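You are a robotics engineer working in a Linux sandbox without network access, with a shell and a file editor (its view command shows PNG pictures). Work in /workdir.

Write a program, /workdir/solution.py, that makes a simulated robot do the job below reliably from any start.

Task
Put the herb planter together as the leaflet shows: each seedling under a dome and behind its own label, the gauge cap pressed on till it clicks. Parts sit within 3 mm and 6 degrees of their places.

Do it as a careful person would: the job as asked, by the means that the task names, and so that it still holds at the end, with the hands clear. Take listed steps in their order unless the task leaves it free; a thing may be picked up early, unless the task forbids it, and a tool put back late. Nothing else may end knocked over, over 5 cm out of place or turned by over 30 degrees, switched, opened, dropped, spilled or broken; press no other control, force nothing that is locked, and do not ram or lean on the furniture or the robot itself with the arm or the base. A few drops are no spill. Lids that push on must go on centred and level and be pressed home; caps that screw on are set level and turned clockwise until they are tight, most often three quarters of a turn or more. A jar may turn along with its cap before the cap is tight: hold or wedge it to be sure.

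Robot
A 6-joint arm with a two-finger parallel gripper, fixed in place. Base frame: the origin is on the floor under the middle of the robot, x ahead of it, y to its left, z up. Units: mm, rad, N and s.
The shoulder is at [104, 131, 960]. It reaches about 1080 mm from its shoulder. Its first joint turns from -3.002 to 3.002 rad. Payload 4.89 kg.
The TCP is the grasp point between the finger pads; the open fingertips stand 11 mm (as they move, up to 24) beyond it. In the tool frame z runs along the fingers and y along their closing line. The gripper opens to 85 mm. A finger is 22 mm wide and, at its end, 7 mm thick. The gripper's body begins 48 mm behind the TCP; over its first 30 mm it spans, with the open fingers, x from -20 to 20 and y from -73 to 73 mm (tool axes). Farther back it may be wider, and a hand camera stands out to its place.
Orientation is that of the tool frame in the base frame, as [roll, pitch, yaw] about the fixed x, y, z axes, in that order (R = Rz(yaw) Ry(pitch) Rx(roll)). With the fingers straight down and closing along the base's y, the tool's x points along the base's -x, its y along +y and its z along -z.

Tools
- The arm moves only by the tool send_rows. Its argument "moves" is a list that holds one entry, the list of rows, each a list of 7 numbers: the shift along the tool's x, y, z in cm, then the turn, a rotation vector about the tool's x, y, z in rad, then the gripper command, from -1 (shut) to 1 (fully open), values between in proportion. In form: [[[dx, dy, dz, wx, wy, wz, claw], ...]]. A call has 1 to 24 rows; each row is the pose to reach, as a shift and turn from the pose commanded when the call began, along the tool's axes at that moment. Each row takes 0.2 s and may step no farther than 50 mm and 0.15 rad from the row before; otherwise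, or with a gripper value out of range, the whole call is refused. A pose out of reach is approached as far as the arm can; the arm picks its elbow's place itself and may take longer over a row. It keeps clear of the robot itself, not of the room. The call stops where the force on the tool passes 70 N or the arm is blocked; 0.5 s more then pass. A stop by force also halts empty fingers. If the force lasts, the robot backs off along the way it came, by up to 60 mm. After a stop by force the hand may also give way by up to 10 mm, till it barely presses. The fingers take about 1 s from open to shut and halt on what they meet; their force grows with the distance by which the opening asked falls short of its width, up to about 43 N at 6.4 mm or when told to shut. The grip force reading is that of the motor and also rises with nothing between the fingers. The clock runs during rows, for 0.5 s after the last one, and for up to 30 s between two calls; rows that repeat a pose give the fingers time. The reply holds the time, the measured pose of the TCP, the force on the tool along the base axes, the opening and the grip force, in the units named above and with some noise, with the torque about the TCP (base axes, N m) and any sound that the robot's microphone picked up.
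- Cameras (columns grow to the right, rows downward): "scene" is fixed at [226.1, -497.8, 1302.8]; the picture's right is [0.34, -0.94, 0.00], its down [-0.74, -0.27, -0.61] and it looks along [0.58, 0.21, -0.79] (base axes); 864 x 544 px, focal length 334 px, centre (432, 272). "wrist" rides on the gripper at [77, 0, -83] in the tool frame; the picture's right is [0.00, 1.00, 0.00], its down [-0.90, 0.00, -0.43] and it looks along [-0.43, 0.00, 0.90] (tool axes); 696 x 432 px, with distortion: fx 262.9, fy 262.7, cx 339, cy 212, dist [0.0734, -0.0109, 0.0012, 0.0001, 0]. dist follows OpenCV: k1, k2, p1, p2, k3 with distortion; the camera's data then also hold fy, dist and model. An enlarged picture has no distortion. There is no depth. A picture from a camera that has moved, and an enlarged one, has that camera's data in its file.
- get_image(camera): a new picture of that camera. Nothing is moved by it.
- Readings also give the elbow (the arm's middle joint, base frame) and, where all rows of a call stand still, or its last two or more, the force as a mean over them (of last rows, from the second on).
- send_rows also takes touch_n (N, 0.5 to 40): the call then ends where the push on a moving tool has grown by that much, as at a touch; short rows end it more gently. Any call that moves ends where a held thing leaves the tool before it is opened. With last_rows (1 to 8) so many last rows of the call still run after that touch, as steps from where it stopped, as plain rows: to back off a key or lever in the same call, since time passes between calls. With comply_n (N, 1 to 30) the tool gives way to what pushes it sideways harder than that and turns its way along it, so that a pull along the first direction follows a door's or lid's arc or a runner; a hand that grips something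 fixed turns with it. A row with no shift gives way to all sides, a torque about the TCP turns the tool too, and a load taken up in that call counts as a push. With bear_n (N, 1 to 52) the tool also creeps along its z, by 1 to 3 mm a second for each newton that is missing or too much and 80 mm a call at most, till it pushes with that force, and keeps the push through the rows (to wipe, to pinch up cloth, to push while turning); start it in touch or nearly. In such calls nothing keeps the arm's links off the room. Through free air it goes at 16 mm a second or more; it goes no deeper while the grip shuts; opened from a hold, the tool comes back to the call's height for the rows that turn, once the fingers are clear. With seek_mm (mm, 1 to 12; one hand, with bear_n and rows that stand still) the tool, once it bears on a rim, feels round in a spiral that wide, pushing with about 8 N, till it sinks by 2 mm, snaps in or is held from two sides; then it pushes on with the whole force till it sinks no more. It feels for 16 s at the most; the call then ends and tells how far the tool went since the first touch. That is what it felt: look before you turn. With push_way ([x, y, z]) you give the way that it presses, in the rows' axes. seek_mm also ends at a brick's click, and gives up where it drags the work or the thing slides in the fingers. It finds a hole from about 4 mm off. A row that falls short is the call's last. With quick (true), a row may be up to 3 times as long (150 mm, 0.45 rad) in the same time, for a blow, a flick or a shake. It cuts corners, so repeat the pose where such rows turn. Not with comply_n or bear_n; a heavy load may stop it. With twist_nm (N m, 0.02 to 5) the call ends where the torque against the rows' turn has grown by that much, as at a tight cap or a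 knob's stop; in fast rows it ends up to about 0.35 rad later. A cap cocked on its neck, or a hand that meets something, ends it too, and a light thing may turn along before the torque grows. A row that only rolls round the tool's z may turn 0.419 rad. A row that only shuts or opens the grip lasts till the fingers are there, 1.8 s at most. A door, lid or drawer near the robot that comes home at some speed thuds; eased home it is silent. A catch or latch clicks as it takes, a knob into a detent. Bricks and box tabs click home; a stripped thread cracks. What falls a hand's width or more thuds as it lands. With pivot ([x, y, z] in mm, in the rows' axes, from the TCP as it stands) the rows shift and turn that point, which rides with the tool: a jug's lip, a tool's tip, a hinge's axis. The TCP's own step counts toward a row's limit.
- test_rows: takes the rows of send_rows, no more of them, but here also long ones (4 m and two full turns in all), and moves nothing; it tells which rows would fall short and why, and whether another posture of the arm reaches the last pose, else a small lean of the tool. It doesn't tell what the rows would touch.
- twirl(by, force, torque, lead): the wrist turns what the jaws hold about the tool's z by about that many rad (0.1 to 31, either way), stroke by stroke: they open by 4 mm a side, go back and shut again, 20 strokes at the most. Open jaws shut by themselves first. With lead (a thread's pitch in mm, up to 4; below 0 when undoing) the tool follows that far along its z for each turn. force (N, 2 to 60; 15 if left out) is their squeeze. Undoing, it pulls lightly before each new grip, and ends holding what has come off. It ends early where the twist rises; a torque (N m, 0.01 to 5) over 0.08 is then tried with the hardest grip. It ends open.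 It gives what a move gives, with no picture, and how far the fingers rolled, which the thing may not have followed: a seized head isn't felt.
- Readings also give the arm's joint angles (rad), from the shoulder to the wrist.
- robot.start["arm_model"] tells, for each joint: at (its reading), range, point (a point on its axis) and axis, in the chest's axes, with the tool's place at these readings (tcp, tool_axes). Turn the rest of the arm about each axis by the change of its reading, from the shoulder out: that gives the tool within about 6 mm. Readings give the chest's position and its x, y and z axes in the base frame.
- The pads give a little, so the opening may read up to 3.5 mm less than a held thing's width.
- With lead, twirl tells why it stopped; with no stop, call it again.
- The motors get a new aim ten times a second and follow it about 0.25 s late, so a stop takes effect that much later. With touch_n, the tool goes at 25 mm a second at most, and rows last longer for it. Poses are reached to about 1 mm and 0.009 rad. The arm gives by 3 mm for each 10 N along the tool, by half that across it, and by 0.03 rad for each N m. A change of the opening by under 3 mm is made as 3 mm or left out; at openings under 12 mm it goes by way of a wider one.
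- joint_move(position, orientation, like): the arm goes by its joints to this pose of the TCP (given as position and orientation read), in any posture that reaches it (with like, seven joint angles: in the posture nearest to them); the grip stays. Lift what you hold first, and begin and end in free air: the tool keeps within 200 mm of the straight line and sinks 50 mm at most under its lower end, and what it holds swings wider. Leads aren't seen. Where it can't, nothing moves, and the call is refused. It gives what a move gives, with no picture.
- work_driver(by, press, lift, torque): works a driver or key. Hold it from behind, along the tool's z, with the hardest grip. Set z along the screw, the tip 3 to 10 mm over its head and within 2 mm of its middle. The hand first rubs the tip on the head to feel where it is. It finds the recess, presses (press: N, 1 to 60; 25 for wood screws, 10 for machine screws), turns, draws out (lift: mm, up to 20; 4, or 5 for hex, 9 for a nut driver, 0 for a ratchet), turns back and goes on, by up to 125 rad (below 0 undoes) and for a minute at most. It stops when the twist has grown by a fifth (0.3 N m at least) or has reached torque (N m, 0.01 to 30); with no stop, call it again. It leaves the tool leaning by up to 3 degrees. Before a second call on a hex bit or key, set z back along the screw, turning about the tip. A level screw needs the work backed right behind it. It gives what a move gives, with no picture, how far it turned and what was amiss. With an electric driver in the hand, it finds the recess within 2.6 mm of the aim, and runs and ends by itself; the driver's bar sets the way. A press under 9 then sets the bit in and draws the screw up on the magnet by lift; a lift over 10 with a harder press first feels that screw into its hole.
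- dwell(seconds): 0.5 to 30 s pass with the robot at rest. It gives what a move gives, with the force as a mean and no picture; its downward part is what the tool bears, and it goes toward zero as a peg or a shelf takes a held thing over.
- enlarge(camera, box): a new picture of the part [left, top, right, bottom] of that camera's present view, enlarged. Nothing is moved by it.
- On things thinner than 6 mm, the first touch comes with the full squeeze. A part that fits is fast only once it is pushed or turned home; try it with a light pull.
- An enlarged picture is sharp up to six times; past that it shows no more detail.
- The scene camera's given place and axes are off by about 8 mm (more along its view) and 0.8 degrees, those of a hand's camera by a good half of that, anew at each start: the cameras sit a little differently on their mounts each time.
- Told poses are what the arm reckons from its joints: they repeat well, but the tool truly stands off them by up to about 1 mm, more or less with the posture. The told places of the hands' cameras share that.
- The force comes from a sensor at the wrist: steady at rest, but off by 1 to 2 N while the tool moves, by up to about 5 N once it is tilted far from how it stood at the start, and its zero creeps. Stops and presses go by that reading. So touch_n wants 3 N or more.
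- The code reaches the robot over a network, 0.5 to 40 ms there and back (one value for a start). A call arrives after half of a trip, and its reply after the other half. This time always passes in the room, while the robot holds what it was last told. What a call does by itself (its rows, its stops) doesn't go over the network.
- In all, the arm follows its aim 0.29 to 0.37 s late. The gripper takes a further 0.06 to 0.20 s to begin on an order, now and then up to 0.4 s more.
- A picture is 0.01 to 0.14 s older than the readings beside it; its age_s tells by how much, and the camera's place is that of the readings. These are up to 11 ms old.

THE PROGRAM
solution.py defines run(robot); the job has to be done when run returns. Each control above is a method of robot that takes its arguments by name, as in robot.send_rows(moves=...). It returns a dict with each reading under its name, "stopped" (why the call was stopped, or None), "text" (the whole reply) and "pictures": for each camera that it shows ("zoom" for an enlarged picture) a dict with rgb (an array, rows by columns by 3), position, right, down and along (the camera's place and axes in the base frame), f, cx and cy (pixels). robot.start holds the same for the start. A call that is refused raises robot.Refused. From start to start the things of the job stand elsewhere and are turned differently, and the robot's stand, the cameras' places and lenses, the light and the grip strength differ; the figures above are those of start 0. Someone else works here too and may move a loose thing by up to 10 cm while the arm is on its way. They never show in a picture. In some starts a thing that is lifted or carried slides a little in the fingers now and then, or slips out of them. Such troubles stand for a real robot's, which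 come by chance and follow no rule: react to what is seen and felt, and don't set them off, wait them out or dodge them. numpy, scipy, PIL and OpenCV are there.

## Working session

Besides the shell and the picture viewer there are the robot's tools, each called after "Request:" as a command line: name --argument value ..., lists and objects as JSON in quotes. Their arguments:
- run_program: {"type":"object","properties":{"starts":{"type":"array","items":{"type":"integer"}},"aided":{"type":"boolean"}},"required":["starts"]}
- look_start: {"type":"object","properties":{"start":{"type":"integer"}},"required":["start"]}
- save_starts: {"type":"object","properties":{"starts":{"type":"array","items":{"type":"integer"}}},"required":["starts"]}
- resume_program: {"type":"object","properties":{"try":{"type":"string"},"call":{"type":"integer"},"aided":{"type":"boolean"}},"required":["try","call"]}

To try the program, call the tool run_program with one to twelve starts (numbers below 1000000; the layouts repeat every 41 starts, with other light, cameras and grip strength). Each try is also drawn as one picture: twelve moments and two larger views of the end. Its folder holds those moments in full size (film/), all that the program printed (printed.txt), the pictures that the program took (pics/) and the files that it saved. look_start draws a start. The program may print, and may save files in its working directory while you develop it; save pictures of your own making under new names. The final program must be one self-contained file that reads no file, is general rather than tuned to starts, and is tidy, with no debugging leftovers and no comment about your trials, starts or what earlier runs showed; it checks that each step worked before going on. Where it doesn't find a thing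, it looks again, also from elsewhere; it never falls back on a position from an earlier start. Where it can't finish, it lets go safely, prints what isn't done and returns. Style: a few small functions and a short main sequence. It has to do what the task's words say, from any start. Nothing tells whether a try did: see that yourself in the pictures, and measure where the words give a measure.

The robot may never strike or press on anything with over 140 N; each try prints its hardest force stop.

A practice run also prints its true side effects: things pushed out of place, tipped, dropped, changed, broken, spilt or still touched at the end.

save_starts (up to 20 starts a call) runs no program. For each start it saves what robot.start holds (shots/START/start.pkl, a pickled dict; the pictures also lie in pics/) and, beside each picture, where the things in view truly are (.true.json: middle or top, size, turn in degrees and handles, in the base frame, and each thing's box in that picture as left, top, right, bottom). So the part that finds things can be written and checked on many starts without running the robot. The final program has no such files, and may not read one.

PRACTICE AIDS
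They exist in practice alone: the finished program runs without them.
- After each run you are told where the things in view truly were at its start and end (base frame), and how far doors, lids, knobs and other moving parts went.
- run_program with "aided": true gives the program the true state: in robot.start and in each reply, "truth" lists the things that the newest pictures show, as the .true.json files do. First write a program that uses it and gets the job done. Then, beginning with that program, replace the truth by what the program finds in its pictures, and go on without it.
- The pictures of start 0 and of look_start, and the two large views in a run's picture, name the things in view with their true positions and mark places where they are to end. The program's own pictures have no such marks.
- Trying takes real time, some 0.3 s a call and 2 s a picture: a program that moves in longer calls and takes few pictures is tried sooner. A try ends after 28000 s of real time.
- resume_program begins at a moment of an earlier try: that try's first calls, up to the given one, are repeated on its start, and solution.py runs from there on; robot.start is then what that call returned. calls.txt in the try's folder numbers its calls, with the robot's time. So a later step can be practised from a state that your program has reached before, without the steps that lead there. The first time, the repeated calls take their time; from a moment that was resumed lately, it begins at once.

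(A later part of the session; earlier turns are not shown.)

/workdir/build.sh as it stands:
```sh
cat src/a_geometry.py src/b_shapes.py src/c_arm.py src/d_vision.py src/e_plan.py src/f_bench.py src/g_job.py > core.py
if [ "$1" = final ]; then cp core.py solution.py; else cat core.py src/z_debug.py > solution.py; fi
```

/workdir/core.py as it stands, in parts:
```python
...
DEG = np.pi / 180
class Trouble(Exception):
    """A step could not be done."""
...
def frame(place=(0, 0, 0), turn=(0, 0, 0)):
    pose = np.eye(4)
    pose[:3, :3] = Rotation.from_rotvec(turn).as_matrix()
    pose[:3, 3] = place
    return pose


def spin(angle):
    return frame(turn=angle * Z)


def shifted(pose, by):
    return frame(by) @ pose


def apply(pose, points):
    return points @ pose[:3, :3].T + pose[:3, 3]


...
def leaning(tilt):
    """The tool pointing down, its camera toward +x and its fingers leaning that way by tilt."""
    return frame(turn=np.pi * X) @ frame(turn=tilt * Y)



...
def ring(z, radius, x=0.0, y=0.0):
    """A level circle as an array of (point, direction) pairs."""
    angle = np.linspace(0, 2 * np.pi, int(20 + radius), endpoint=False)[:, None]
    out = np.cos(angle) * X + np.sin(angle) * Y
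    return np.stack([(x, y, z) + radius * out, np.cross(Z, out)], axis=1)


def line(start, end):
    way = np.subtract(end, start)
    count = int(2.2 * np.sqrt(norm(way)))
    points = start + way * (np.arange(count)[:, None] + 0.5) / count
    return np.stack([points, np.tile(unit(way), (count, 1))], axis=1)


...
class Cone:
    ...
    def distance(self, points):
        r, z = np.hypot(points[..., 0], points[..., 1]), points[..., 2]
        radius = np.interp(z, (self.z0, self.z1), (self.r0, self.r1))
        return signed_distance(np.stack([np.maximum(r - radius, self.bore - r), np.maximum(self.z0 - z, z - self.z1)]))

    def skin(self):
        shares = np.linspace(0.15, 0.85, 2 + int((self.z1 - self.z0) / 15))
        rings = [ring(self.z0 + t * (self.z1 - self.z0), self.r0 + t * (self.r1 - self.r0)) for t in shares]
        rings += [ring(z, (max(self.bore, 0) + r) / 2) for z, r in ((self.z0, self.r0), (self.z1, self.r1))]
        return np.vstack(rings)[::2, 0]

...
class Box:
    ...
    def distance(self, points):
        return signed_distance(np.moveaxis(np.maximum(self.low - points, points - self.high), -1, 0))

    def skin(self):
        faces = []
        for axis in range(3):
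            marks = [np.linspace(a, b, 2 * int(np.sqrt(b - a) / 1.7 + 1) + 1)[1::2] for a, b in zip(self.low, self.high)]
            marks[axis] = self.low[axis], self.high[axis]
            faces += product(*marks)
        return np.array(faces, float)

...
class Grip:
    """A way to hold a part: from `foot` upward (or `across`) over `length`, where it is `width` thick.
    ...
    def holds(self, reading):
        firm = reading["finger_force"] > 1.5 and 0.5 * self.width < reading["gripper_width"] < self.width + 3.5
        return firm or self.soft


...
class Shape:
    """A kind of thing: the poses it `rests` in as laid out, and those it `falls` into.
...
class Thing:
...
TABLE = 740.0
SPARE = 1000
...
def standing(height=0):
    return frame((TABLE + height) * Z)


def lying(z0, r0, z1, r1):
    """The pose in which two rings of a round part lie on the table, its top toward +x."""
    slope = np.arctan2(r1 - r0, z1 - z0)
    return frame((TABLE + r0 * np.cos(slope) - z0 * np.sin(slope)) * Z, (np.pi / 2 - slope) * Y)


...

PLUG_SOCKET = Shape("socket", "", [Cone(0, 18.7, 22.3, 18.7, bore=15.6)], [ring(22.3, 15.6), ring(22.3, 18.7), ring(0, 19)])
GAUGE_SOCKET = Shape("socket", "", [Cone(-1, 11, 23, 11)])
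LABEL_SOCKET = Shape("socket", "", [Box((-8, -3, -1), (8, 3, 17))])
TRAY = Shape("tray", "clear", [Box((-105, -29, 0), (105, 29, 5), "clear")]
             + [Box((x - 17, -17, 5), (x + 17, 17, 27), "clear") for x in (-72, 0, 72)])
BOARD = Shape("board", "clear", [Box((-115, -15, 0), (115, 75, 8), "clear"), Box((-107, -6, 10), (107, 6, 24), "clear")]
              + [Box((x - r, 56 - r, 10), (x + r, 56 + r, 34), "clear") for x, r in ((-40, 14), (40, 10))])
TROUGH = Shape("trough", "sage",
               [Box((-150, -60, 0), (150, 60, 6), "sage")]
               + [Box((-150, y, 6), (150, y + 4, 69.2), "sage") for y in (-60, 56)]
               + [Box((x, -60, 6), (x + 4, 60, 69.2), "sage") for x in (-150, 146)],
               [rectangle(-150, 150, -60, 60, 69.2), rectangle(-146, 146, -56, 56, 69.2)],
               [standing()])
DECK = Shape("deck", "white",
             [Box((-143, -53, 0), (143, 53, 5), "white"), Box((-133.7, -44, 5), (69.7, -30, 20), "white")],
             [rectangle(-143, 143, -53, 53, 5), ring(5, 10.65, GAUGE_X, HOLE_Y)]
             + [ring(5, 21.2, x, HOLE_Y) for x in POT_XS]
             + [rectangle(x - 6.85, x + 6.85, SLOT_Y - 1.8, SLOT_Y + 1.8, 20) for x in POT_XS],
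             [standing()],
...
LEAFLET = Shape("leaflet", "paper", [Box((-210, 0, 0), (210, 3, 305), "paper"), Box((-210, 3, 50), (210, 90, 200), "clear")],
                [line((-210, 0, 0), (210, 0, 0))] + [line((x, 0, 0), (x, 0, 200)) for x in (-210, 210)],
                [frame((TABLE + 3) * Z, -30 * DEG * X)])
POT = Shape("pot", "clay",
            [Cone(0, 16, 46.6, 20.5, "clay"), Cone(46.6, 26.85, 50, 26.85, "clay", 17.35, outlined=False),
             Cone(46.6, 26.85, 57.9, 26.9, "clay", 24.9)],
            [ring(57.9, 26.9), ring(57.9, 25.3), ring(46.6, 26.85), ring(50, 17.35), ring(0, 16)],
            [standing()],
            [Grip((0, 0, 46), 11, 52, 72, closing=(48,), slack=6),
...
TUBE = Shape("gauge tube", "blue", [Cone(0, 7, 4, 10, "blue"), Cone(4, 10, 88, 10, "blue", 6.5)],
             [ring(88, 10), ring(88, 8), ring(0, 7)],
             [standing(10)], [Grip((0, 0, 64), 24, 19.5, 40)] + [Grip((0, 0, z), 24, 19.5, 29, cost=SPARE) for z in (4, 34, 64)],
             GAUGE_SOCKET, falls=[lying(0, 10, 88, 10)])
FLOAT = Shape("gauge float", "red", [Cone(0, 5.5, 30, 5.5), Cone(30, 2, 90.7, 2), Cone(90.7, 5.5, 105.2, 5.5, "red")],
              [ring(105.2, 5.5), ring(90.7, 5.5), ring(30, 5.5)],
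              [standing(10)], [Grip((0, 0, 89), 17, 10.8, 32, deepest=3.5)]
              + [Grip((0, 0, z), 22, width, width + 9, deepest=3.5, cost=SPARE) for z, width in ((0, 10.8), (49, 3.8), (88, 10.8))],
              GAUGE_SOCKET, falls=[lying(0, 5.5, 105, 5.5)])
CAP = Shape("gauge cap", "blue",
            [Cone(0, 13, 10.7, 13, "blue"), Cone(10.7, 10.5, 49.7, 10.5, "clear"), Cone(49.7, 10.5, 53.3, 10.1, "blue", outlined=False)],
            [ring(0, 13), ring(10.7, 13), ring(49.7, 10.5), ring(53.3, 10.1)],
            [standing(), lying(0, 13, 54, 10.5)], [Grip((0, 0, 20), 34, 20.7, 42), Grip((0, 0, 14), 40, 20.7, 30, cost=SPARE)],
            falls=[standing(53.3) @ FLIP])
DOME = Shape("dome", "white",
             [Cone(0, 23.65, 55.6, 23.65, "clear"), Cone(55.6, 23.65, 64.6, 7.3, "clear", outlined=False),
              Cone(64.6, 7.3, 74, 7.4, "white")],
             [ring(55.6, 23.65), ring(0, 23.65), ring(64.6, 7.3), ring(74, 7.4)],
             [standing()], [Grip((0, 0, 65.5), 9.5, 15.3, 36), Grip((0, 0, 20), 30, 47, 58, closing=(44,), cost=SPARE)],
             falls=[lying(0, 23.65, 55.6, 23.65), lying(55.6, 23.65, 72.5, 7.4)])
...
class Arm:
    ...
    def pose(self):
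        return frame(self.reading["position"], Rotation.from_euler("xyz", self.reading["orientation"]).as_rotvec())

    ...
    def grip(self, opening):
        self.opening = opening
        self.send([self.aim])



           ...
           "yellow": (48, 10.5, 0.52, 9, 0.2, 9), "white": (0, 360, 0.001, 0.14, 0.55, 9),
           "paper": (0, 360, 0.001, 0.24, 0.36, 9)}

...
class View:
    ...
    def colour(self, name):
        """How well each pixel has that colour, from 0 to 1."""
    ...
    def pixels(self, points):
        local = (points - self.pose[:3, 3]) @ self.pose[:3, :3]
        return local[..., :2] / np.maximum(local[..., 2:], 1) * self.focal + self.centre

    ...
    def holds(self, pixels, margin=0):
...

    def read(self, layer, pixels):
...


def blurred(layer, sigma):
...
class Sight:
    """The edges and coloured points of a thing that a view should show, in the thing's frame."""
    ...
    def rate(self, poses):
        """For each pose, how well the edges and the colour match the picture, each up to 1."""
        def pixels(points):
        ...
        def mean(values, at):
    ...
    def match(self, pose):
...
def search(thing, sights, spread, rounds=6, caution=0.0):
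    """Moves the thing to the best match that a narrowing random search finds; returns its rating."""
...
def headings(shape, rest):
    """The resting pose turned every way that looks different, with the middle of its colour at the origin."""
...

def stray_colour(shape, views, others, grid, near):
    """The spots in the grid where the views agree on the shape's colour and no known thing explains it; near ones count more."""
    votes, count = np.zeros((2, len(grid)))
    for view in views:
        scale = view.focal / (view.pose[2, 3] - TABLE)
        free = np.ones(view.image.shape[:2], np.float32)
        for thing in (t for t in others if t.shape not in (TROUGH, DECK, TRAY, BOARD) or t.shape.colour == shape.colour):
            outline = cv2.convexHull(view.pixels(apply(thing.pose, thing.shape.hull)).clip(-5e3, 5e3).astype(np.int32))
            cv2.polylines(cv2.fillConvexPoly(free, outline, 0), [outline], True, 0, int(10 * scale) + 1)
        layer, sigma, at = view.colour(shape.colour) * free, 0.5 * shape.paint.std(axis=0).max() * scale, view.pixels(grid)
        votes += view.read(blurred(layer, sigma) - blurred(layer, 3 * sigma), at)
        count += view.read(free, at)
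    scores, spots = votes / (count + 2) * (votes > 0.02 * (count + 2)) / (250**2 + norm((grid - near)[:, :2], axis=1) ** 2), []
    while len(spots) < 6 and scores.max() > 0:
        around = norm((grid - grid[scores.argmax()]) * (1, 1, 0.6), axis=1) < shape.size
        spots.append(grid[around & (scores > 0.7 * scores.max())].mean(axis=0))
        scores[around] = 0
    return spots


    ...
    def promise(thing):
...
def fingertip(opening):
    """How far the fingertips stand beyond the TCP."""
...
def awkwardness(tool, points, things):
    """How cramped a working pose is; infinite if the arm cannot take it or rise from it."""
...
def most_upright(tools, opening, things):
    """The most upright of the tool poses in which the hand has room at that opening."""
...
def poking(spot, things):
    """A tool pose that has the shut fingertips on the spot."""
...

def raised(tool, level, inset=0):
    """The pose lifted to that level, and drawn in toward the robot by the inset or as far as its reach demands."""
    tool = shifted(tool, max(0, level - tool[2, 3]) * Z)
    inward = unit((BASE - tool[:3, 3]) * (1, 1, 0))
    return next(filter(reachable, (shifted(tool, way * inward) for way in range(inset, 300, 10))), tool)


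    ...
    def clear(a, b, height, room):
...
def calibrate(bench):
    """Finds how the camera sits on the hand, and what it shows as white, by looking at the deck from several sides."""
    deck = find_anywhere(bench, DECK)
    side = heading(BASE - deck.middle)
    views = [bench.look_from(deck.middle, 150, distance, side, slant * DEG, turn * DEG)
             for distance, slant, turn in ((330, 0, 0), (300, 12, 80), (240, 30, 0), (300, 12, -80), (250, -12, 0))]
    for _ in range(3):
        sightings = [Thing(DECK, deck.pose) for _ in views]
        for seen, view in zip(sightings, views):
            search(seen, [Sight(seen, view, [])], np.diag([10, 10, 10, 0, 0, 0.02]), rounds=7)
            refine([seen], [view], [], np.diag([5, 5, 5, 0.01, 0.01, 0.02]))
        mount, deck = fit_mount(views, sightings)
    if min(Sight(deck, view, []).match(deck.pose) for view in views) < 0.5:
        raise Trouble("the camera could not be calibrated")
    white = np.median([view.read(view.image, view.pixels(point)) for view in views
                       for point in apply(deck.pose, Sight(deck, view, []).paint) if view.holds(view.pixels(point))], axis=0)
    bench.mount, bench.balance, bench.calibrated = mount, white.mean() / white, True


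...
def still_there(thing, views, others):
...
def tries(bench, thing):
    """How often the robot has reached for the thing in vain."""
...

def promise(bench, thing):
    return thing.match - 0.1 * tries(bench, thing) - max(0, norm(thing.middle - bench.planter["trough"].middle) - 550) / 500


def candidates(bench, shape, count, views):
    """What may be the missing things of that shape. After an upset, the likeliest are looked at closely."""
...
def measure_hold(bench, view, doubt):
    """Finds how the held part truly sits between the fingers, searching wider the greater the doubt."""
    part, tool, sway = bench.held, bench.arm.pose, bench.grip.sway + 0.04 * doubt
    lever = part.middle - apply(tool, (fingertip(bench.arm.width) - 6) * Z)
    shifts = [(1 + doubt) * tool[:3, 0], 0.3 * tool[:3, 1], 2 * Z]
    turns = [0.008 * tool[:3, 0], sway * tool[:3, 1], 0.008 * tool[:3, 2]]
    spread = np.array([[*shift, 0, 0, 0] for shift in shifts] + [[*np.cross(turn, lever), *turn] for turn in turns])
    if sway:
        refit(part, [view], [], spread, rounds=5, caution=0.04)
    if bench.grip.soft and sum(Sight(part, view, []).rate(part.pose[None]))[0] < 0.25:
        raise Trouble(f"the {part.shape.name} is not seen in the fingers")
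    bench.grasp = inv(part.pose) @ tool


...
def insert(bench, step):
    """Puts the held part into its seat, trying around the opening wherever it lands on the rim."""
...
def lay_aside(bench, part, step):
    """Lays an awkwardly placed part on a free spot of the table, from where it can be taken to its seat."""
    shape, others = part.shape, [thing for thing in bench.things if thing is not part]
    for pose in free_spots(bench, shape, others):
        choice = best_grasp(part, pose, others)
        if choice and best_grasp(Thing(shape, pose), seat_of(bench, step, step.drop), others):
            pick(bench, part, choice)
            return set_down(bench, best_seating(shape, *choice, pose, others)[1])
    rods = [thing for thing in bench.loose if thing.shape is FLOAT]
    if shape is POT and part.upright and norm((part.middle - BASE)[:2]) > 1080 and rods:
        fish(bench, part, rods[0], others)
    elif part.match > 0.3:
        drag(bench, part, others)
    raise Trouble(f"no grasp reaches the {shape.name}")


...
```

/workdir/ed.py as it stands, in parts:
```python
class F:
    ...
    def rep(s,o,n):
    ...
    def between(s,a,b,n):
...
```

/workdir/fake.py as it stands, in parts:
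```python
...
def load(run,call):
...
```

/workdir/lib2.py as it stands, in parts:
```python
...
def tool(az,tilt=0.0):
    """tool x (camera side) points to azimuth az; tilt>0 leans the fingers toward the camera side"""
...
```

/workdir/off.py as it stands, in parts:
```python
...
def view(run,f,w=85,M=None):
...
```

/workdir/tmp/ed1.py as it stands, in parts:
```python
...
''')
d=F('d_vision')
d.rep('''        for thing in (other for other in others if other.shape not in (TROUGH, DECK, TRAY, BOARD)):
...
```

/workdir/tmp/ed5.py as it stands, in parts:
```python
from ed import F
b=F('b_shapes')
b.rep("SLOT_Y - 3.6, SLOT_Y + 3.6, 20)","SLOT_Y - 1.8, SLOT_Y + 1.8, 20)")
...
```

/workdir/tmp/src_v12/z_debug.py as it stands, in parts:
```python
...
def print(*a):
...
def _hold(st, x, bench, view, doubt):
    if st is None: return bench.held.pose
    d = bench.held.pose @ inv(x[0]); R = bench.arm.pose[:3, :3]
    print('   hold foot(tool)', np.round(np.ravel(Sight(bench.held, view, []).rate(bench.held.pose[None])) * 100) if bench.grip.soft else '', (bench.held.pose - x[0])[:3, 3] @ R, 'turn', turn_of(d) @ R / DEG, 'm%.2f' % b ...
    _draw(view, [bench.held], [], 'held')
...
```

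View /workdir/tmp/s.png

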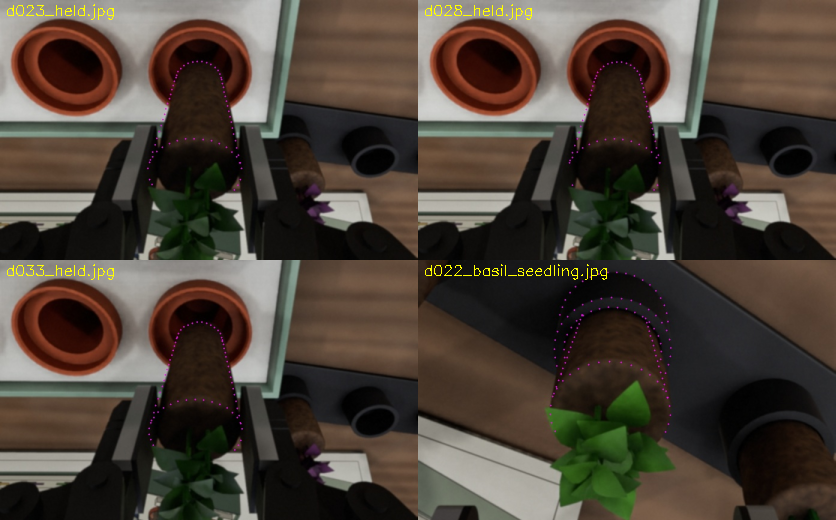

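```bash
cd /workdir && cat > tmp/soil.py <<'E'
import re,glob,cv2,numpy as np,os,pickle
rows=[]
for f in sorted(glob.glob('runs/0[3-7]*/log.txt')):
    d=os.path.dirname(f); cur=''; wb=np.ones(3)
    for l in open(f):
        if l.startswith('PLACE'): cur=l
        m=re.search(r'wb \[(.*?)\]',l)
        if m: wb=np.array(m.group(1).split(),float)/100
        if 'hold foot' in l and 'seedling' in cur:
            n=int(re.search(r'#(\d+)',l).group(1)); p=f'{d}/d{n:03d}_held.jpg'
            if not os.path.exists(p): continue
            e=re.search(r'ERR \[(.*?)\] (\S+)',l)
            err=np.linalg.norm([*map(float,e.group(1).split()),float(e.group(2))]) if e else -1
            im=cv2.imread(p)[...,::-1].astype(np.float32)
            dots=(im[...,0]>170)&(im[...,2]>170)&(im[...,1]<110)
            pts=np.argwhere(dots)[:,::-1].astype(np.int32)
            if len(pts)<20: continue
            mask=cv2.erode(cv2.fillConvexPoly(np.zeros(dots.shape,np.uint8),cv2.convexHull(pts),1),np.ones((15,15),np.uint8))>0
            mask&=cv2.dilate(dots.astype(np.uint8),np.ones((5,5),np.uint8))==0
            hsv=cv2.cvtColor(np.float32(im*wb/255),cv2.COLOR_RGB2HSV)[mask]
            r=re.search(r'tool\) \[\s*(-?\d+)\.\s+(-?\d+)\.\]',l)
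            rows.append((p,cur.split(' call')[0][6:],err,hsv[::7],r and (int(r.group(1)),int(r.group(2)))))
pickle.dump(rows,open('tmp/soil.pkl','wb'))
print(len(rows))
for name,sel in (('held',lambda e:0<=e<12),('lost',lambda e:e>=12 or e<0)):
    q=np.array([np.percentile(r[3],[10,50,90],axis=0).T.ravel() for r in rows if sel(r[2])])
    print(name,len(q)); print(np.round(np.percentile(q,[0,5,50,95,100],axis=0),2))
E
python tmp/soil.py
```

```text
230
held 208
[[9.2300e+00 1.9200e+01 2.6250e+01 5.0000e-02 3.7000e-01 4.6000e-01
  2.0000e-02 8.0000e-02 1.4000e-01]
 [1.2030e+01 2.2480e+01 3.2730e+01 1.6000e-01 4.5000e-01 5.6000e-01
  2.0000e-02 1.1000e-01 1.6000e-01]
 [1.9200e+01 2.6370e+01 9.8970e+01 3.6000e-01 5.5000e-01 6.8000e-01
  9.0000e-02 1.6000e-01 2.2000e-01]
 [2.3330e+01 2.9080e+01 3.1010e+02 5.3000e-01 6.7000e-01 8.0000e-01
  1.4000e-01 2.2000e-01 3.1000e-01]
 [2.9600e+02 3.0571e+02 3.4420e+02 6.5000e-01 7.4000e-01 8.8000e-01
  1.7000e-01 2.5000e-01 4.2000e-01]]
lost 22
[[3.6400e+00 2.2220e+01 2.6400e+01 3.0000e-02 5.0000e-02 1.4000e-01
  1.8000e-01 2.9000e-01 6.0000e-01]
 [5.1500e+00 2.5880e+01 4.3970e+01 3.0000e-02 6.0000e-02 1.8000e-01
  1.9000e-01 3.8000e-01 6.9000e-01]
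 [1.0370e+01 2.8860e+01 9.7850e+01 6.0000e-02 3.6000e-01 9.1000e-01
  2.7000e-01 5.5000e-01 8.3000e-01]
 [3.3650e+01 4.9120e+01 1.4686e+02 1.3000e-01 4.7000e-01 9.6000e-01
  3.3000e-01 6.6000e-01 8.9000e-01]
 [3.8950e+01 5.0400e+01 1.6800e+02 4.5000e-01 5.1000e-01 9.7000e-01
  3.5000e-01 7.0000e-01 1.0000e+00]]
```

```bash
cd /workdir && python - <<'E'
import pickle,numpy as np
rows=pickle.load(open('tmp/soil.pkl','rb'))
ramp=lambda e,s:np.clip(.5+e/s,0,1)
def col(hsv,hue,spread,palest,richest,darkest,lightest):
    h,s,v=hsv.T
    return (ramp(1-abs((h-hue+180)%360-180)/spread,.6)*ramp((s+.002)/palest-1,.45)*ramp(1-s/richest,.8)*ramp(v/darkest-1,.8)*ramp(1-v/lightest,.6)).mean()
for c in (0,360,.001,9,.001,.3),(0,360,.001,9,.001,.34),(0,360,.001,9,.001,.38):
    H=sorted((col(r[3],*c),r[0],r[1]) for r in rows if 0<=r[2]<12); L=sorted((col(r[3],*c),r[0],r[1],r[4],round(r[2])) for r in rows if not 0<=r[2]<12)
    print(c,np.round([h[0] for h in H[:8]],2),np.round([l[0] for l in L],2))
print(H[:3],L[-3:])
E
```

```text
(0, 360, 0.001, 9, 0.001, 0.3) [0.66 0.66 0.71 0.75 0.76 0.77 0.8  0.81] [0.07 0.08 0.1  0.1  0.11 0.11 0.11 0.12 0.13 0.14 0.15 0.15 0.15 0.16
 0.16 0.17 0.17 0.22 0.25 0.25 0.25 0.49]
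(0, 360, 0.001, 9, 0.001, 0.34) [0.77 0.77 0.8  0.82 0.83 0.86 0.86 0.88] [0.11 0.12 0.12 0.12 0.13 0.15 0.18 0.18 0.19 0.19 0.19 0.2  0.21 0.22
 0.23 0.24 0.25 0.28 0.32 0.36 0.37 0.6 ]
(0, 360, 0.001, 9, 0.001, 0.38) [0.84 0.85 0.85 0.87 0.88 0.9  0.9  0.91] [0.14 0.15 0.16 0.16 0.16 0.2  0.22 0.23 0.23 0.23 0.24 0.26 0.28 0.3
 0.34 0.34 0.34 0.34 0.37 0.48 0.5  0.67]
[(np.float32(0.8378567), 'runs/069_start134/d028_held.jpg', 'purple basil seedling'), (np.float32(0.85255396), 'runs/048_start14/d033_held.jpg', 'purple basil seedling'), (np.float32(0.85491323), 'runs/054_start61/d031_held.jpg', 'purple basil seedling')] [(np.float32(0.4782699), 'runs/055_start24/d038_held.jpg', 'basil seedling', (-5, 0), 119), (np.float32(0.4968078), 'runs/055_start23/d033_held.jpg', 'basil seedling', (-1, 0), 167), (np.float32(0.66955), 'runs/048_start14/d035_held.jpg', 'purple basil seedling', (33, 0), 41)]
```

```bash
cd /workdir && sed -i 's/np.ones((15,15),np.uint8))>0/np.ones((49,49),np.uint8))>0/' tmp/soil.py && python tmp/soil.py >/dev/null && python - <<'E'
import pickle,numpy as np
rows=pickle.load(open('tmp/soil.pkl','rb'))
ramp=lambda e,s:np.clip(.5+e/s,0,1)
def col(hsv,hue,spread,palest,richest,darkest,lightest):
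    h,s,v=hsv.T
    return (ramp(1-abs((h-hue+180)%360-180)/spread,.6)*ramp((s+.002)/palest-1,.45)*ramp(1-s/richest,.8)*ramp(v/darkest-1,.8)*ramp(1-v/lightest,.6)).mean()
for c in (0,360,.001,9,.001,.34),(25,360,.001,.85,.001,.34):
    H=sorted((col(r[3],*c),r[0],r[1]) for r in rows if 0<=r[2]<12); L=sorted((col(r[3],*c),r[0],r[1],r[4],round(r[2])) for r in rows if not 0<=r[2]<12)
    print(c,np.round([h[0] for h in H[:8]],2),np.round([l[0] for l in L],2))
print(H[:3],L[-3:])
E
python sheet.py tmp/s.png 3 0.5 runs/048_start14/d035_held.jpg runs/055_start23/d033_held.jpg runs/055_start24/d038_held.jpg runs/069_start134/d028_held.jpg runs/048_start14/d033_held.jpg runs/054_start61/d031_held.jpg
```

```text
(0, 360, 0.001, 9, 0.001, 0.34) [0.8  0.81 0.85 0.86 0.86 0.89 0.91 0.92] [0.03 0.04 0.08 0.09 0.09 0.1  0.11 0.11 0.11 0.12 0.12 0.13 0.14 0.15
 0.16 0.17 0.18 0.23 0.29 0.3  0.31 0.68]
(25, 360, 0.001, 0.85, 0.001, 0.34) [0.63 0.67 0.68 0.69 0.69 0.71 0.72 0.72] [0.02 0.02 0.04 0.05 0.05 0.06 0.07 0.07 0.08 0.08 0.08 0.08 0.1  0.1
 0.11 0.11 0.13 0.15 0.24 0.24 0.29 0.62]
[(np.float32(0.6348226), 'runs/048_start14/d033_held.jpg', 'purple basil seedling'), (np.float32(0.669666), 'runs/055_start25/d058_held.jpg', 'chive seedling'), (np.float32(0.68025255), 'runs/055_start25/d041_held.jpg', 'basil seedling')] [(np.float32(0.24345975), 'runs/055_start24/d038_held.jpg', 'basil seedling', (-5, 0), 119), (np.float32(0.29197767), 'runs/063_start2/d049_held.jpg', 'chive seedling', (-19, 0), 92), (np.float32(0.6247195), 'runs/048_start14/d035_held.jpg', 'purple basil seedling', (33, 0), 41)]
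```

View /workdir/tmp/s.png

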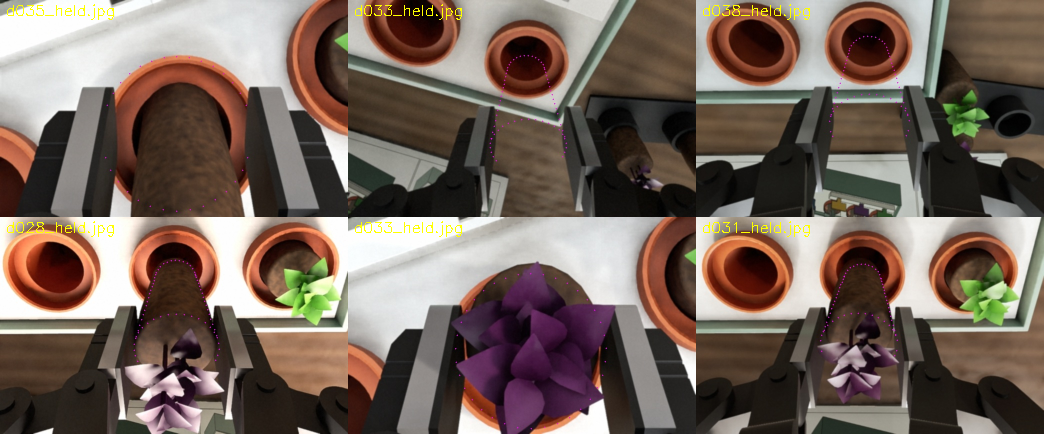

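```bash
cd /workdir && python - <<'E'
from ed import F
F('d_vision').rep('''"paper": (0, 360, 0.001, 0.24, 0.36, 9)}''','''"paper": (0, 360, 0.001, 0.24, 0.36, 9), "soil": (0, 360, 0.001, 9, 0.001, 0.36)}''')
F('g_job').rep('''    if bench.grip.soft and sum(Sight(part, view, []).rate(part.pose[None]))[0] < 0.25:
''','''    if bench.grip.soft and view.read(view.colour("soil"), view.pixels(apply(part.pose, PLUG_CORE))).mean() < 0.55:
''')
F('b_shapes').rep('''PLUG_SOCKET = Shape''','''PLUG_CORE = Cone(10, 6, 50, 10).skin()
PLUG_SOCKET = Shape''')
s=open('src/z_debug.py').read()
s=s.replace("np.round(np.ravel(Sight(bench.held, view, []).rate(bench.held.pose[None])) * 100) if bench.grip.soft else ''","'soil %.2f' % view.read(view.colour('soil'), view.pixels(apply(bench.held.pose, PLUG_CORE))).mean() if bench.grip.soft else ''")
open('src/z_debug.py','w').write(s)
import re,glob,collections,numpy as np
P=collections.defaultdict(list);A=collections.defaultdict(list);S=collections.defaultdict(list);I=collections.defaultdict(list)
for f in sorted(glob.glob('runs/05[3-5]*/log.txt')+glob.glob('runs/06[39]*/log.txt')):
    last={}; ins=False; prev=None; surv=collections.defaultdict(list); first=True
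    for l in open(f):
        m=re.match(r'  > (.*?) \[(.*?)\].* (\d\.\d\d)$',l.rstrip())
        if m:
            surv[m.group(1)].append((np.array(m.group(2).split(),float),float(m.group(3))))
            if first: S[m.group(1)].append((float(m.group(3)),f[5:-8]))
        if l.startswith('PLACE'): ins=False; prev=None; first=False
        if 'INSERT' in l: ins=True
        if ' in at ' in l: ins='after'
        m=re.match(r'   examine (.*?) \[.*tilt \d+ m(\d\.\d\d)',l)
        if m: prev=float(m.group(2))
        m=re.match(r'   track (.*?) \[(.*?)\].* m(\d\.\d\d) #(\d+) (FAIL)? ?(ERR \[(.*?)\])?',l)
        if m and m.group(1)!='trough':
            v=float(m.group(3)); n=m.group(1); err=np.linalg.norm(np.array(m.group(7).split(),float)) if m.group(7) else 0
            if err>6: continue
            if ins=='after': A[n].append((v,f[5:-8],m.group(4)))
            elif not ins:
                if prev is None and surv[n]:
                    p=np.array(m.group(2).split(),float); prev=min(surv[n][::-1],key=lambda s:round(np.linalg.norm(s[0][:2]-p[:2])/10))[1]
                if prev: P[n].append((round(v/prev,2),f[5:-8],m.group(4)))
                prev=v
        m=re.match(r'    (\w+ dome|.* label) \[.*tilt \S+ (\d\.\d\d)',l)
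        if m: I[m.group(1).split()[-1] if 'dome' in l else m.group(1)].append((float(m.group(2)),f[5:-8]))
for t,D in (('survey >0.25',S),('pick ratio >0.55',P),('after >0.25',A),('inspect >0.2',I)):
    print(t)
    for n,l in D.items(): print('  ',n,len(l),[tuple(x) if k==0 else x[0] for k,x in enumerate(sorted(l)[:5])])
E
```

```text
survey >0.25
   deck 55 [(0.62, '055_start19'), 0.7, 0.75, 0.77, 0.77]
   pot 165 [(0.51, '054_start70'), 0.51, 0.51, 0.52, 0.54]
   gauge tube 55 [(0.5, '055_start19'), 0.53, 0.64, 0.65, 0.65]
   gauge cap 55 [(0.29, '054_start69'), 0.32, 0.34, 0.34, 0.35]
   gauge float 55 [(0.25, '055_start19'), 0.39, 0.41, 0.42, 0.45]
   chive label 55 [(0.32, '055_start19'), 0.34, 0.36, 0.37, 0.39]
   purple basil label 55 [(0.31, '055_start19'), 0.33, 0.38, 0.39, 0.4]
   basil label 55 [(0.33, '055_start19'), 0.35, 0.39, 0.42, 0.43]
   dome 165 [(0.35, '054_start69'), 0.36, 0.37, 0.38, 0.38]
   basil seedling 55 [(0.39, '055_start19'), 0.4, 0.45, 0.45, 0.46]
   purple basil seedling 55 [(0.37, '055_start19'), 0.38, 0.41, 0.42, 0.44]
   chive seedling 55 [(0.41, '055_start19'), 0.42, 0.44, 0.45, 0.46]
   trough 55 [(0.7, '054_start69'), 0.73, 0.74, 0.74, 0.74]
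pick ratio >0.55
   deck 126 [(0.86, '053_start56', '2'), 0.89, 0.9, 0.91, 0.92]
   pot 343 [(0.66, '053_start56', '12'), 0.67, 0.67, 0.72, 0.77]
   basil seedling 114 [(0.8, '055_start24', '42'), 0.82, 0.83, 0.83, 0.83]
   purple basil seedling 110 [(0.55, '063_start1', '51'), 0.72, 0.8, 0.82, 0.83]
   chive seedling 108 [(0.79, '063_start2', '60'), 0.81, 0.83, 0.83, 0.85]
   gauge tube 102 [(0.9, '055_start18', '52'), 0.9, 0.91, 0.92, 0.92]
   gauge float 108 [(0.87, '055_start23', '61'), 0.9, 0.93, 0.93, 0.93]
   gauge cap 106 [(0.84, '069_start147', '62'), 0.85, 0.85, 0.87, 0.87]
   dome 336 [(0.61, '063_start10', '75'), 0.76, 0.76, 0.76, 0.78]
   basil label 120 [(0.88, '055_start23', '97'), 0.88, 0.89, 0.91, 0.91]
   purple basil label 108 [(0.92, '063_start85', '76'), 0.93, 0.93, 0.94, 0.95]
   chive label 112 [(0.81, '063_start1', '114'), 0.85, 0.85, 0.9, 0.92]
after >0.25
   deck 51 [(0.69, '054_start69', '15'), 0.7, 0.7, 0.7, 0.71]
   pot 154 [(0.32, '055_start18', '15'), 0.53, 0.58, 0.59, 0.62]
   basil seedling 49 [(0.4, '055_start23', '40'), 0.49, 0.51, 0.55, 0.56]
   purple basil seedling 48 [(0.49, '054_start52', '30'), 0.51, 0.52, 0.52, 0.53]
   chive seedling 48 [(0.43, '063_start2', '70'), 0.52, 0.56, 0.57, 0.57]
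   gauge tube 51 [(0.6, '053_start56', '40'), 0.62, 0.63, 0.63, 0.63]
   gauge float 50 [(0.71, '053_start44', '45'), 0.76, 0.77, 0.77, 0.78]
   gauge cap 51 [(0.38, '069_start153', '50'), 0.42, 0.46, 0.47, 0.47]
   dome 147 [(0.2, '055_start18', '90'), 0.3, 0.33, 0.37, 0.4]
   basil label 50 [(0.44, '063_start90', '84'), 0.48, 0.6, 0.63, 0.64]
   purple basil label 50 [(0.4, '063_start85', '79'), 0.58, 0.63, 0.65, 0.66]
   chive label 48 [(0.37, '069_start150', '80'), 0.47, 0.5, 0.53, 0.54]
inspect >0.2
   dome 33 [(0.48, '069_start152'), 0.48, 0.48, 0.5, 0.5]
   basil label 11 [(0.49, '069_start153'), 0.52, 0.53, 0.54, 0.54]
   purple basil label 11 [(0.56, '069_start134'), 0.56, 0.56, 0.57, 0.58]
   chive label 11 [(0.4, '069_start150'), 0.41, 0.43, 0.47, 0.48]
```

```bash
cd /workdir && awk 'length>120 {print FILENAME":"FNR": "$0}' src/[a-g]_*.py
```

```text
src/b_shapes.py:77:             marks = [np.linspace(a, b, 2 * int(np.sqrt(b - a) / 1.7 + 1) + 1)[1::2] for a, b in zip(self.low, self.high)]
src/b_shapes.py:199:     edges += [line((side * x, -1.5, z), (side * x, 1.5, z)) for side in (1, -1) for x, z in ((6, 0), (23, 24), (23, 48))]
src/b_shapes.py:201:     grips = [Grip((0, 0, 30), 18, 2.7, 22, slack=11, turns=range(0, 360, 180)), Grip((0, 0, 20), 30, 46, 56, **by_edges),
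src/b_shapes.py:205:                  edges, [standing(10)], grips, LABEL_SOCKET, falls=[standing(1.5) @ frame(turn=90 * DEG * Y) @ spin(90 * DEG)])
src/b_shapes.py:209: PLUG_SOCKET = Shape("socket", "", [Cone(0, 18.7, 22.3, 18.7, bore=15.6)], [ring(22.3, 15.6), ring(22.3, 18.7), ring(0, 19)])
src/b_shapes.py:230:              falls=[standing(53 * np.sin(lean)) @ frame(turn=side * lean * X) for lean in (0.5, 0.95) for side in (1, -1)])
src/b_shapes.py:231: LEAFLET = Shape("leaflet", "paper", [Box((-210, 0, 0), (210, 3, 305), "paper"), Box((-210, 3, 50), (210, 90, 200), "clear")],
src/b_shapes.py:248:              [standing(10)], [Grip((0, 0, 64), 24, 19.5, 40)] + [Grip((0, 0, z), 24, 19.5, 29, cost=SPARE) for z in (4, 34, 64)],
src/b_shapes.py:253:               + [Grip((0, 0, z), 22, width, width + 9, deepest=3.5, cost=SPARE) for z, width in ((0, 10.8), (49, 3.8), (88, 10.8))],
src/b_shapes.py:256:             [Cone(0, 13, 10.7, 13, "blue"), Cone(10.7, 10.5, 49.7, 10.5, "clear"), Cone(49.7, 10.5, 53.3, 10.1, "blue", outlined=False)],
src/b_shapes.py:258:             [standing(), lying(0, 13, 54, 10.5)], [Grip((0, 0, 20), 34, 20.7, 42), Grip((0, 0, 14), 40, 20.7, 30, cost=SPARE)],
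src/d_vision.py:242:     peaks = (responses == maximum_filter(responses, (5, 9, 9), mode="wrap")) & (responses > max(0.04, responses.max() / 3))
src/d_vision.py:270:     """The spots in the grid where the views agree on the shape's colour and no known thing explains it; near ones count more."""
src/d_vision.py:275:         for thing in (t for t in others if t.shape not in (TROUGH, DECK, TRAY, BOARD) or t.shape.colour == shape.colour):
src/d_vision.py:278:         layer, sigma, at = view.colour(shape.colour) * free, 0.5 * shape.paint.std(axis=0).max() * scale, view.pixels(grid)
src/d_vision.py:281:     scores, spots = votes / (count + 2) * (votes > 0.02 * (count + 2)) / (250**2 + norm((grid - near)[:, :2], axis=1) ** 2), []
src/d_vision.py:311:     rough = [Thing(shape, shifted(pose, spot)) for rest in (*shape.rests, *shape.falls) for pose in headings(shape, rest)]
src/e_plan.py:60:     """The cost and the part's pose for putting it in its seat. A round part may be turned at will, a label if need be."""
src/e_plan.py:93:     cost, tool = min(((awkwardness(tool, points, things) + 1e4 * (1 + tool[2, 2]), tool) for tool in tools), key=itemgetter(0))
src/e_plan.py:101:     return most_upright([frame(spot + 11 * abs(np.sin(tilt)) * Z) @ spin(turn) @ leaning(tilt) @ frame(-fingertip(0) * Z)
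src/e_plan.py:102:                          for tilt, turn in product(np.arange(-70, 71, 10) * DEG, np.arange(0, 360, 15) * DEG)], 0, things)
src/e_plan.py:121:         if clear(a, b, floor, room) and clear(start, a, TABLE, min(at_start, going_down)) and clear(b, goal, TABLE, going_down):
src/f_bench.py:132:                        for point in apply(deck.pose, Sight(deck, view, []).paint) if view.holds(view.pixels(point))], axis=0)
src/f_bench.py:229:     return thing.match - 0.1 * tries(bench, thing) - max(0, norm(thing.middle - bench.planter["trough"].middle) - 550) / 500
src/f_bench.py:255:         bench.loose = [thing for thing in bench.loose if not tries(bench, thing) and still_there(thing, views, bench.things)]
src/g_job.py:177:         room = np.min([thing.distance(apply(pose, shape.hull) + shifts[:, None]).min(axis=1) for thing in others], axis=0)
```

```bash
cd /workdir && sh build.sh && cp core.py tmp/core_before.py && python - <<'E'
from ed import F
b=F('b_shapes')
b.rep('''            marks = [np.linspace(a, b, 2 * int(np.sqrt(b - a) / 1.7 + 1) + 1)[1::2] for a, b in zip(self.low, self.high)]
''','''            marks = [np.linspace(a, b, 2 * int(np.sqrt(b - a) / 1.7) + 3)[1::2] for a, b in zip(self.low, self.high)]
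''')
b.rep('''    edges += [line((side * x, -1.5, z), (side * x, 1.5, z)) for side in (1, -1) for x, z in ((6, 0), (23, 24), (23, 48))]
''','''    edges += [line((side * x, -1.5, z), (side * x, 1.5, z))
              for side in (1, -1) for x, z in ((6, 0), (23, 24), (23, 48))]
''')
b.rep('''turns=range(0, 360, 180)), Grip((0, 0, 20), 30, 46, 56, **by_edges),
''','''turns=range(0, 360, 180)),
             Grip((0, 0, 20), 30, 46, 56, **by_edges),
''')
b.rep('''grips, LABEL_SOCKET, falls=[standing(1.5)''','''grips, LABEL_SOCKET,
                 falls=[standing(1.5)''')
b.rep('''bore=15.6)], [ring(22.3, 15.6)''','''bore=15.6)],
                    [ring(22.3, 15.6)''')
b.rep('''@ frame(turn=side * lean * X) for lean in (0.5, 0.95)''','''@ frame(turn=side * lean * X)
                    for lean in (0.5, 0.95)''')
b.rep('''LEAFLET = Shape("leaflet", "paper", [Box''','''LEAFLET = Shape("leaflet", "paper",
                [Box''')
b.rep('''             [standing(10)], [Grip((0, 0, 64), 24, 19.5, 40)]''','''             [standing(10)],
             [Grip((0, 0, 64), 24, 19.5, 40)]''')
b.rep('''              [standing(10)], [Grip((0, 0, 89), 17, 10.8, 32, deepest=3.5)]
              + [Grip((0, 0, z), 22, width, width + 9, deepest=3.5, cost=SPARE) for z, width''','''              [standing(10)],
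              [Grip((0, 0, 89), 17, 10.8, 32, deepest=3.5)]
              + [Grip((0, 0, z), 22, width, width + 9, deepest=3.5, cost=SPARE)
                 for z, width''')
b.rep('''"clear"), Cone(49.7, 10.5, 53.3''','''"clear"),
             Cone(49.7, 10.5, 53.3''')
b.rep('''lying(0, 13, 54, 10.5)], [Grip''','''lying(0, 13, 54, 10.5)],
            [Grip''')
d=F('d_vision')
d.rep('''    peaks = (responses == maximum_filter(responses, (5, 9, 9), mode="wrap")) & (responses > max(0.04, responses.max() / 3))
''','''    peaks = responses == maximum_filter(responses, (5, 9, 9), mode="wrap")
    peaks &= responses > max(0.04, responses.max() / 3)
''')
d.between('def stray_colour(','    while len(spots)','''def unclaimed(view, things, margin):
    """A mask of the picture without the things and a margin (pixels) around them."""
    free = np.ones(view.image.shape[:2], np.float32)
    for thing in things:
        outline = cv2.convexHull(view.pixels(apply(thing.pose, thing.shape.hull)).clip(-5e3, 5e3).astype(np.int32))
        cv2.polylines(cv2.fillConvexPoly(free, outline, 0), [outline], True, 0, int(2 * margin) + 1)
    return free


def stray_colour(shape, views, others, grid, near):
    """The spots in the grid where the views agree on the shape's colour and no known thing explains it.

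    Spots count for more the closer they are to `near`.
    """
    known = [t for t in others if t.shape not in (TROUGH, DECK, TRAY, BOARD) or t.shape.colour == shape.colour]
    votes, count, spots = np.zeros(len(grid)), np.full(len(grid), 2.0), []
    for view in views:
        scale, at = view.focal / (view.pose[2, 3] - TABLE), view.pixels(grid)
        free = unclaimed(view, known, 5 * scale)
        layer, sigma = view.colour(shape.colour) * free, 0.5 * shape.paint.std(axis=0).max() * scale
        votes += view.read(blurred(layer, sigma) - blurred(layer, 3 * sigma), at)
        count += view.read(free, at)
    scores = votes / count * (votes > 0.02 * count) / (250**2 + norm((grid - near)[:, :2], axis=1) ** 2)
''')
d.rep('''    rough = [Thing(shape, shifted(pose, spot)) for rest in (*shape.rests, *shape.falls) for pose in headings(shape, rest)]
''','''    rough = [Thing(shape, shifted(pose, spot))
             for rest in (*shape.rests, *shape.falls) for pose in headings(shape, rest)]
''')
e=F('e_plan')
e.rep('''    """The cost and the part's pose for putting it in its seat. A round part may be turned at will, a label if need be."""''',
'''    """The cost and the part's pose for seating it. A round part may be turned at will, a label if need be."""''')
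e.rep('''    cost, tool = min(((awkwardness(tool, points, things) + 1e4 * (1 + tool[2, 2]), tool) for tool in tools), key=itemgetter(0))
    if cost == np.inf:
        raise Trouble("the fingers cannot get to a part")
    return tool
''','''    costs = [awkwardness(tool, points, things) + 1e4 * (1 + tool[2, 2]) for tool in tools]
    if min(costs) == np.inf:
        raise Trouble("the fingers cannot get to a part")
    return tools[np.argmin(costs)]
''')
e.between('''    return most_upright([frame(spot''','''

def raised''','''    tools = [frame(spot + 11 * abs(np.sin(tilt)) * Z) @ spin(turn) @ leaning(tilt) @ frame(-fingertip(0) * Z)
             for tilt, turn in product(np.arange(-70, 71, 10) * DEG, np.arange(0, 360, 15) * DEG)]
    return most_upright(tools, 0, things)
''')
e.rep('''        if clear(a, b, floor, room) and clear(start, a, TABLE, min(at_start, going_down)) and clear(b, goal, TABLE, going_down):
''','''        legs = (a, b, floor, room), (start, a, TABLE, min(at_start, going_down)), (b, goal, TABLE, going_down)
        if all(clear(*leg) for leg in legs):
''')
f=F('f_bench')
f.between('''    white = np.median(''','''    bench.mount, bench.balance, bench.calibrated =''','''    patches = [view.pixels(apply(deck.pose, Sight(deck, view, []).paint)) for view in views]
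    samples = [view.read(view.image, patch)[view.holds(patch)] for view, patch in zip(views, patches)]
    white = np.median(np.vstack(samples), axis=0)
''')
f.rep('''def promise(bench, thing):
    return thing.match - 0.1 * tries(bench, thing) - max(0, norm(thing.middle - bench.planter["trough"].middle) - 550) / 500
''','''def promise(bench, thing):
    """How likely a find is to be a wanted part, and not something like it at the far end of the table."""
    remoteness = max(0, norm(thing.middle - bench.planter["trough"].middle) - 550)
    return thing.match - 0.1 * tries(bench, thing) - remoteness / 500
''')
f.rep('''        bench.loose = [thing for thing in bench.loose if not tries(bench, thing) and still_there(thing, views, bench.things)]
''','''        bench.loose = [thing for thing in bench.loose
                       if not tries(bench, thing) and still_there(thing, views, bench.things)]
''')
g=F('g_job')
g.rep('''        room = np.min([thing.distance(apply(pose, shape.hull) + shifts[:, None]).min(axis=1) for thing in others], axis=0)
''','''        hulls = apply(pose, shape.hull) + shifts[:, None]
        room = np.min([thing.distance(hulls).min(axis=1) for thing in others], axis=0)
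''')
g.rep('''    """Lays an awkwardly placed part on a free spot of the table, from where it can be taken to its seat."""''',
'''    """Lays an awkwardly placed part on a free spot, from where it can be taken to its seat, or else pulls it along."""''')
s=open('src/a_geometry.py').read().rstrip('\n')+'\n'; open('src/a_geometry.py','w').write(s)
for n in 'b_shapes c_arm d_vision e_plan f_bench g_job'.split():
    s='\n\n'+open(f'src/{n}.py').read().strip('\n')+'\n'; open(f'src/{n}.py','w').write(s)
E
sh build.sh; awk 'length>120 {print FILENAME":"FNR": "$0}' src/[a-g]_*.py; python - <<'E'
import sys; sys.path.insert(0,'tmp')
import core, core_before as old, numpy as np, re
for n in 'TRAY BOARD TROUGH DECK LEAFLET POT TUBE FLOAT CAP DOME'.split():
    a,b=getattr(core,n),getattr(old,n); assert np.allclose(a.skin,b.skin) and repr(a.grips)==repr(b.grips),n
for a,b in zip(core.LABELS+core.SEEDLINGS,old.LABELS+old.SEEDLINGS): assert np.allclose(a.skin,b.skin) and repr(a.grips)==repr(b.grips)
assert np.allclose(core.poking(np.array([600,-300,880.]),[]),old.poking(np.array([600,-300,880.]),[]))
print(len(open('core.py').read().split('\n')), re.findall(r'\n{4,}',open('core.py').read()))
E
diff tmp/core_before.py core.py | grep -c '^[<>]'; cat fake.py | head -40
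```

```text
1590 []
105
import core, sys, glob, re, time, traceback
from off3 import *
np.set_printoptions(precision=1, suppress=True, linewidth=200)
class Fake:
    class Refused(Exception): pass
    def __init__(s, aim, b): s.T=aim.copy(); s.b=b; s.w=85; s.start=s.read(); s.n=0
    def read(s): return dict(position=s.T[:3,3].copy(), orientation=Rotation.from_matrix(s.T[:3,:3]).as_euler('xyz'), gripper_width=s.w, finger_force=20, stopped=None, text='', ft_force=[0,0,0])
    def send_rows(s, moves, **k):
        r=moves[0][-1]; s.T=s.T@frame(np.array(r[:3])*10, r[3:6]); s.w=(r[6]+1)*42.5; s.n+=1
        return s.read()
Grip.holds=lambda s,r: True
class _V:
    def pixels(s,p): return p
    def holds(s,p): return np.ones(3)
Bench.look=lambda *a,**k: _V()
Bench.look_from=lambda *a,**k: None
Bench.track=lambda *a,**k: None
core.measure_hold=lambda *a,**k: None
LOG=[]
def settle(bench, part, seat=None):
    return 1
core.examine=settle
def load(run,call):
    S=state(run,call); b=Bench.__new__(Bench); b.robot=Fake(np.array(S['aim']),b); b.arm=Arm(b.robot); b.lens=np.array(S['lens'])
    b.planter,b.fixtures,b.loose=S['planter'],{t.shape:t for t in S['fixtures']},S['loose']; b.held=b.grasp=None; b.upset=False; b.tried=[]
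    return b
def places(run): return {m.group(1):int(m.group(2)) for l in list(open(f'runs/{run}/log.txt'))[::-1] if (m:=re.match(r'PLACE (.*) call (\d+)',l))}
if __name__=='__main__':
    for run,call in (('048_start16',212),('048_start16',516)):
        b=load(run,call); step=[s for s in STEPS if s.name=={212:'right pot',516:'gauge float'}[call]][0]
        try: place(b,step); print('ok')
        except Trouble as e:
            tb=traceback.extract_tb(sys.exc_info()[2]); print(e,[(t.name,t.line[:70]) for t in tb[1:]]); print(b.arm.aim)
```

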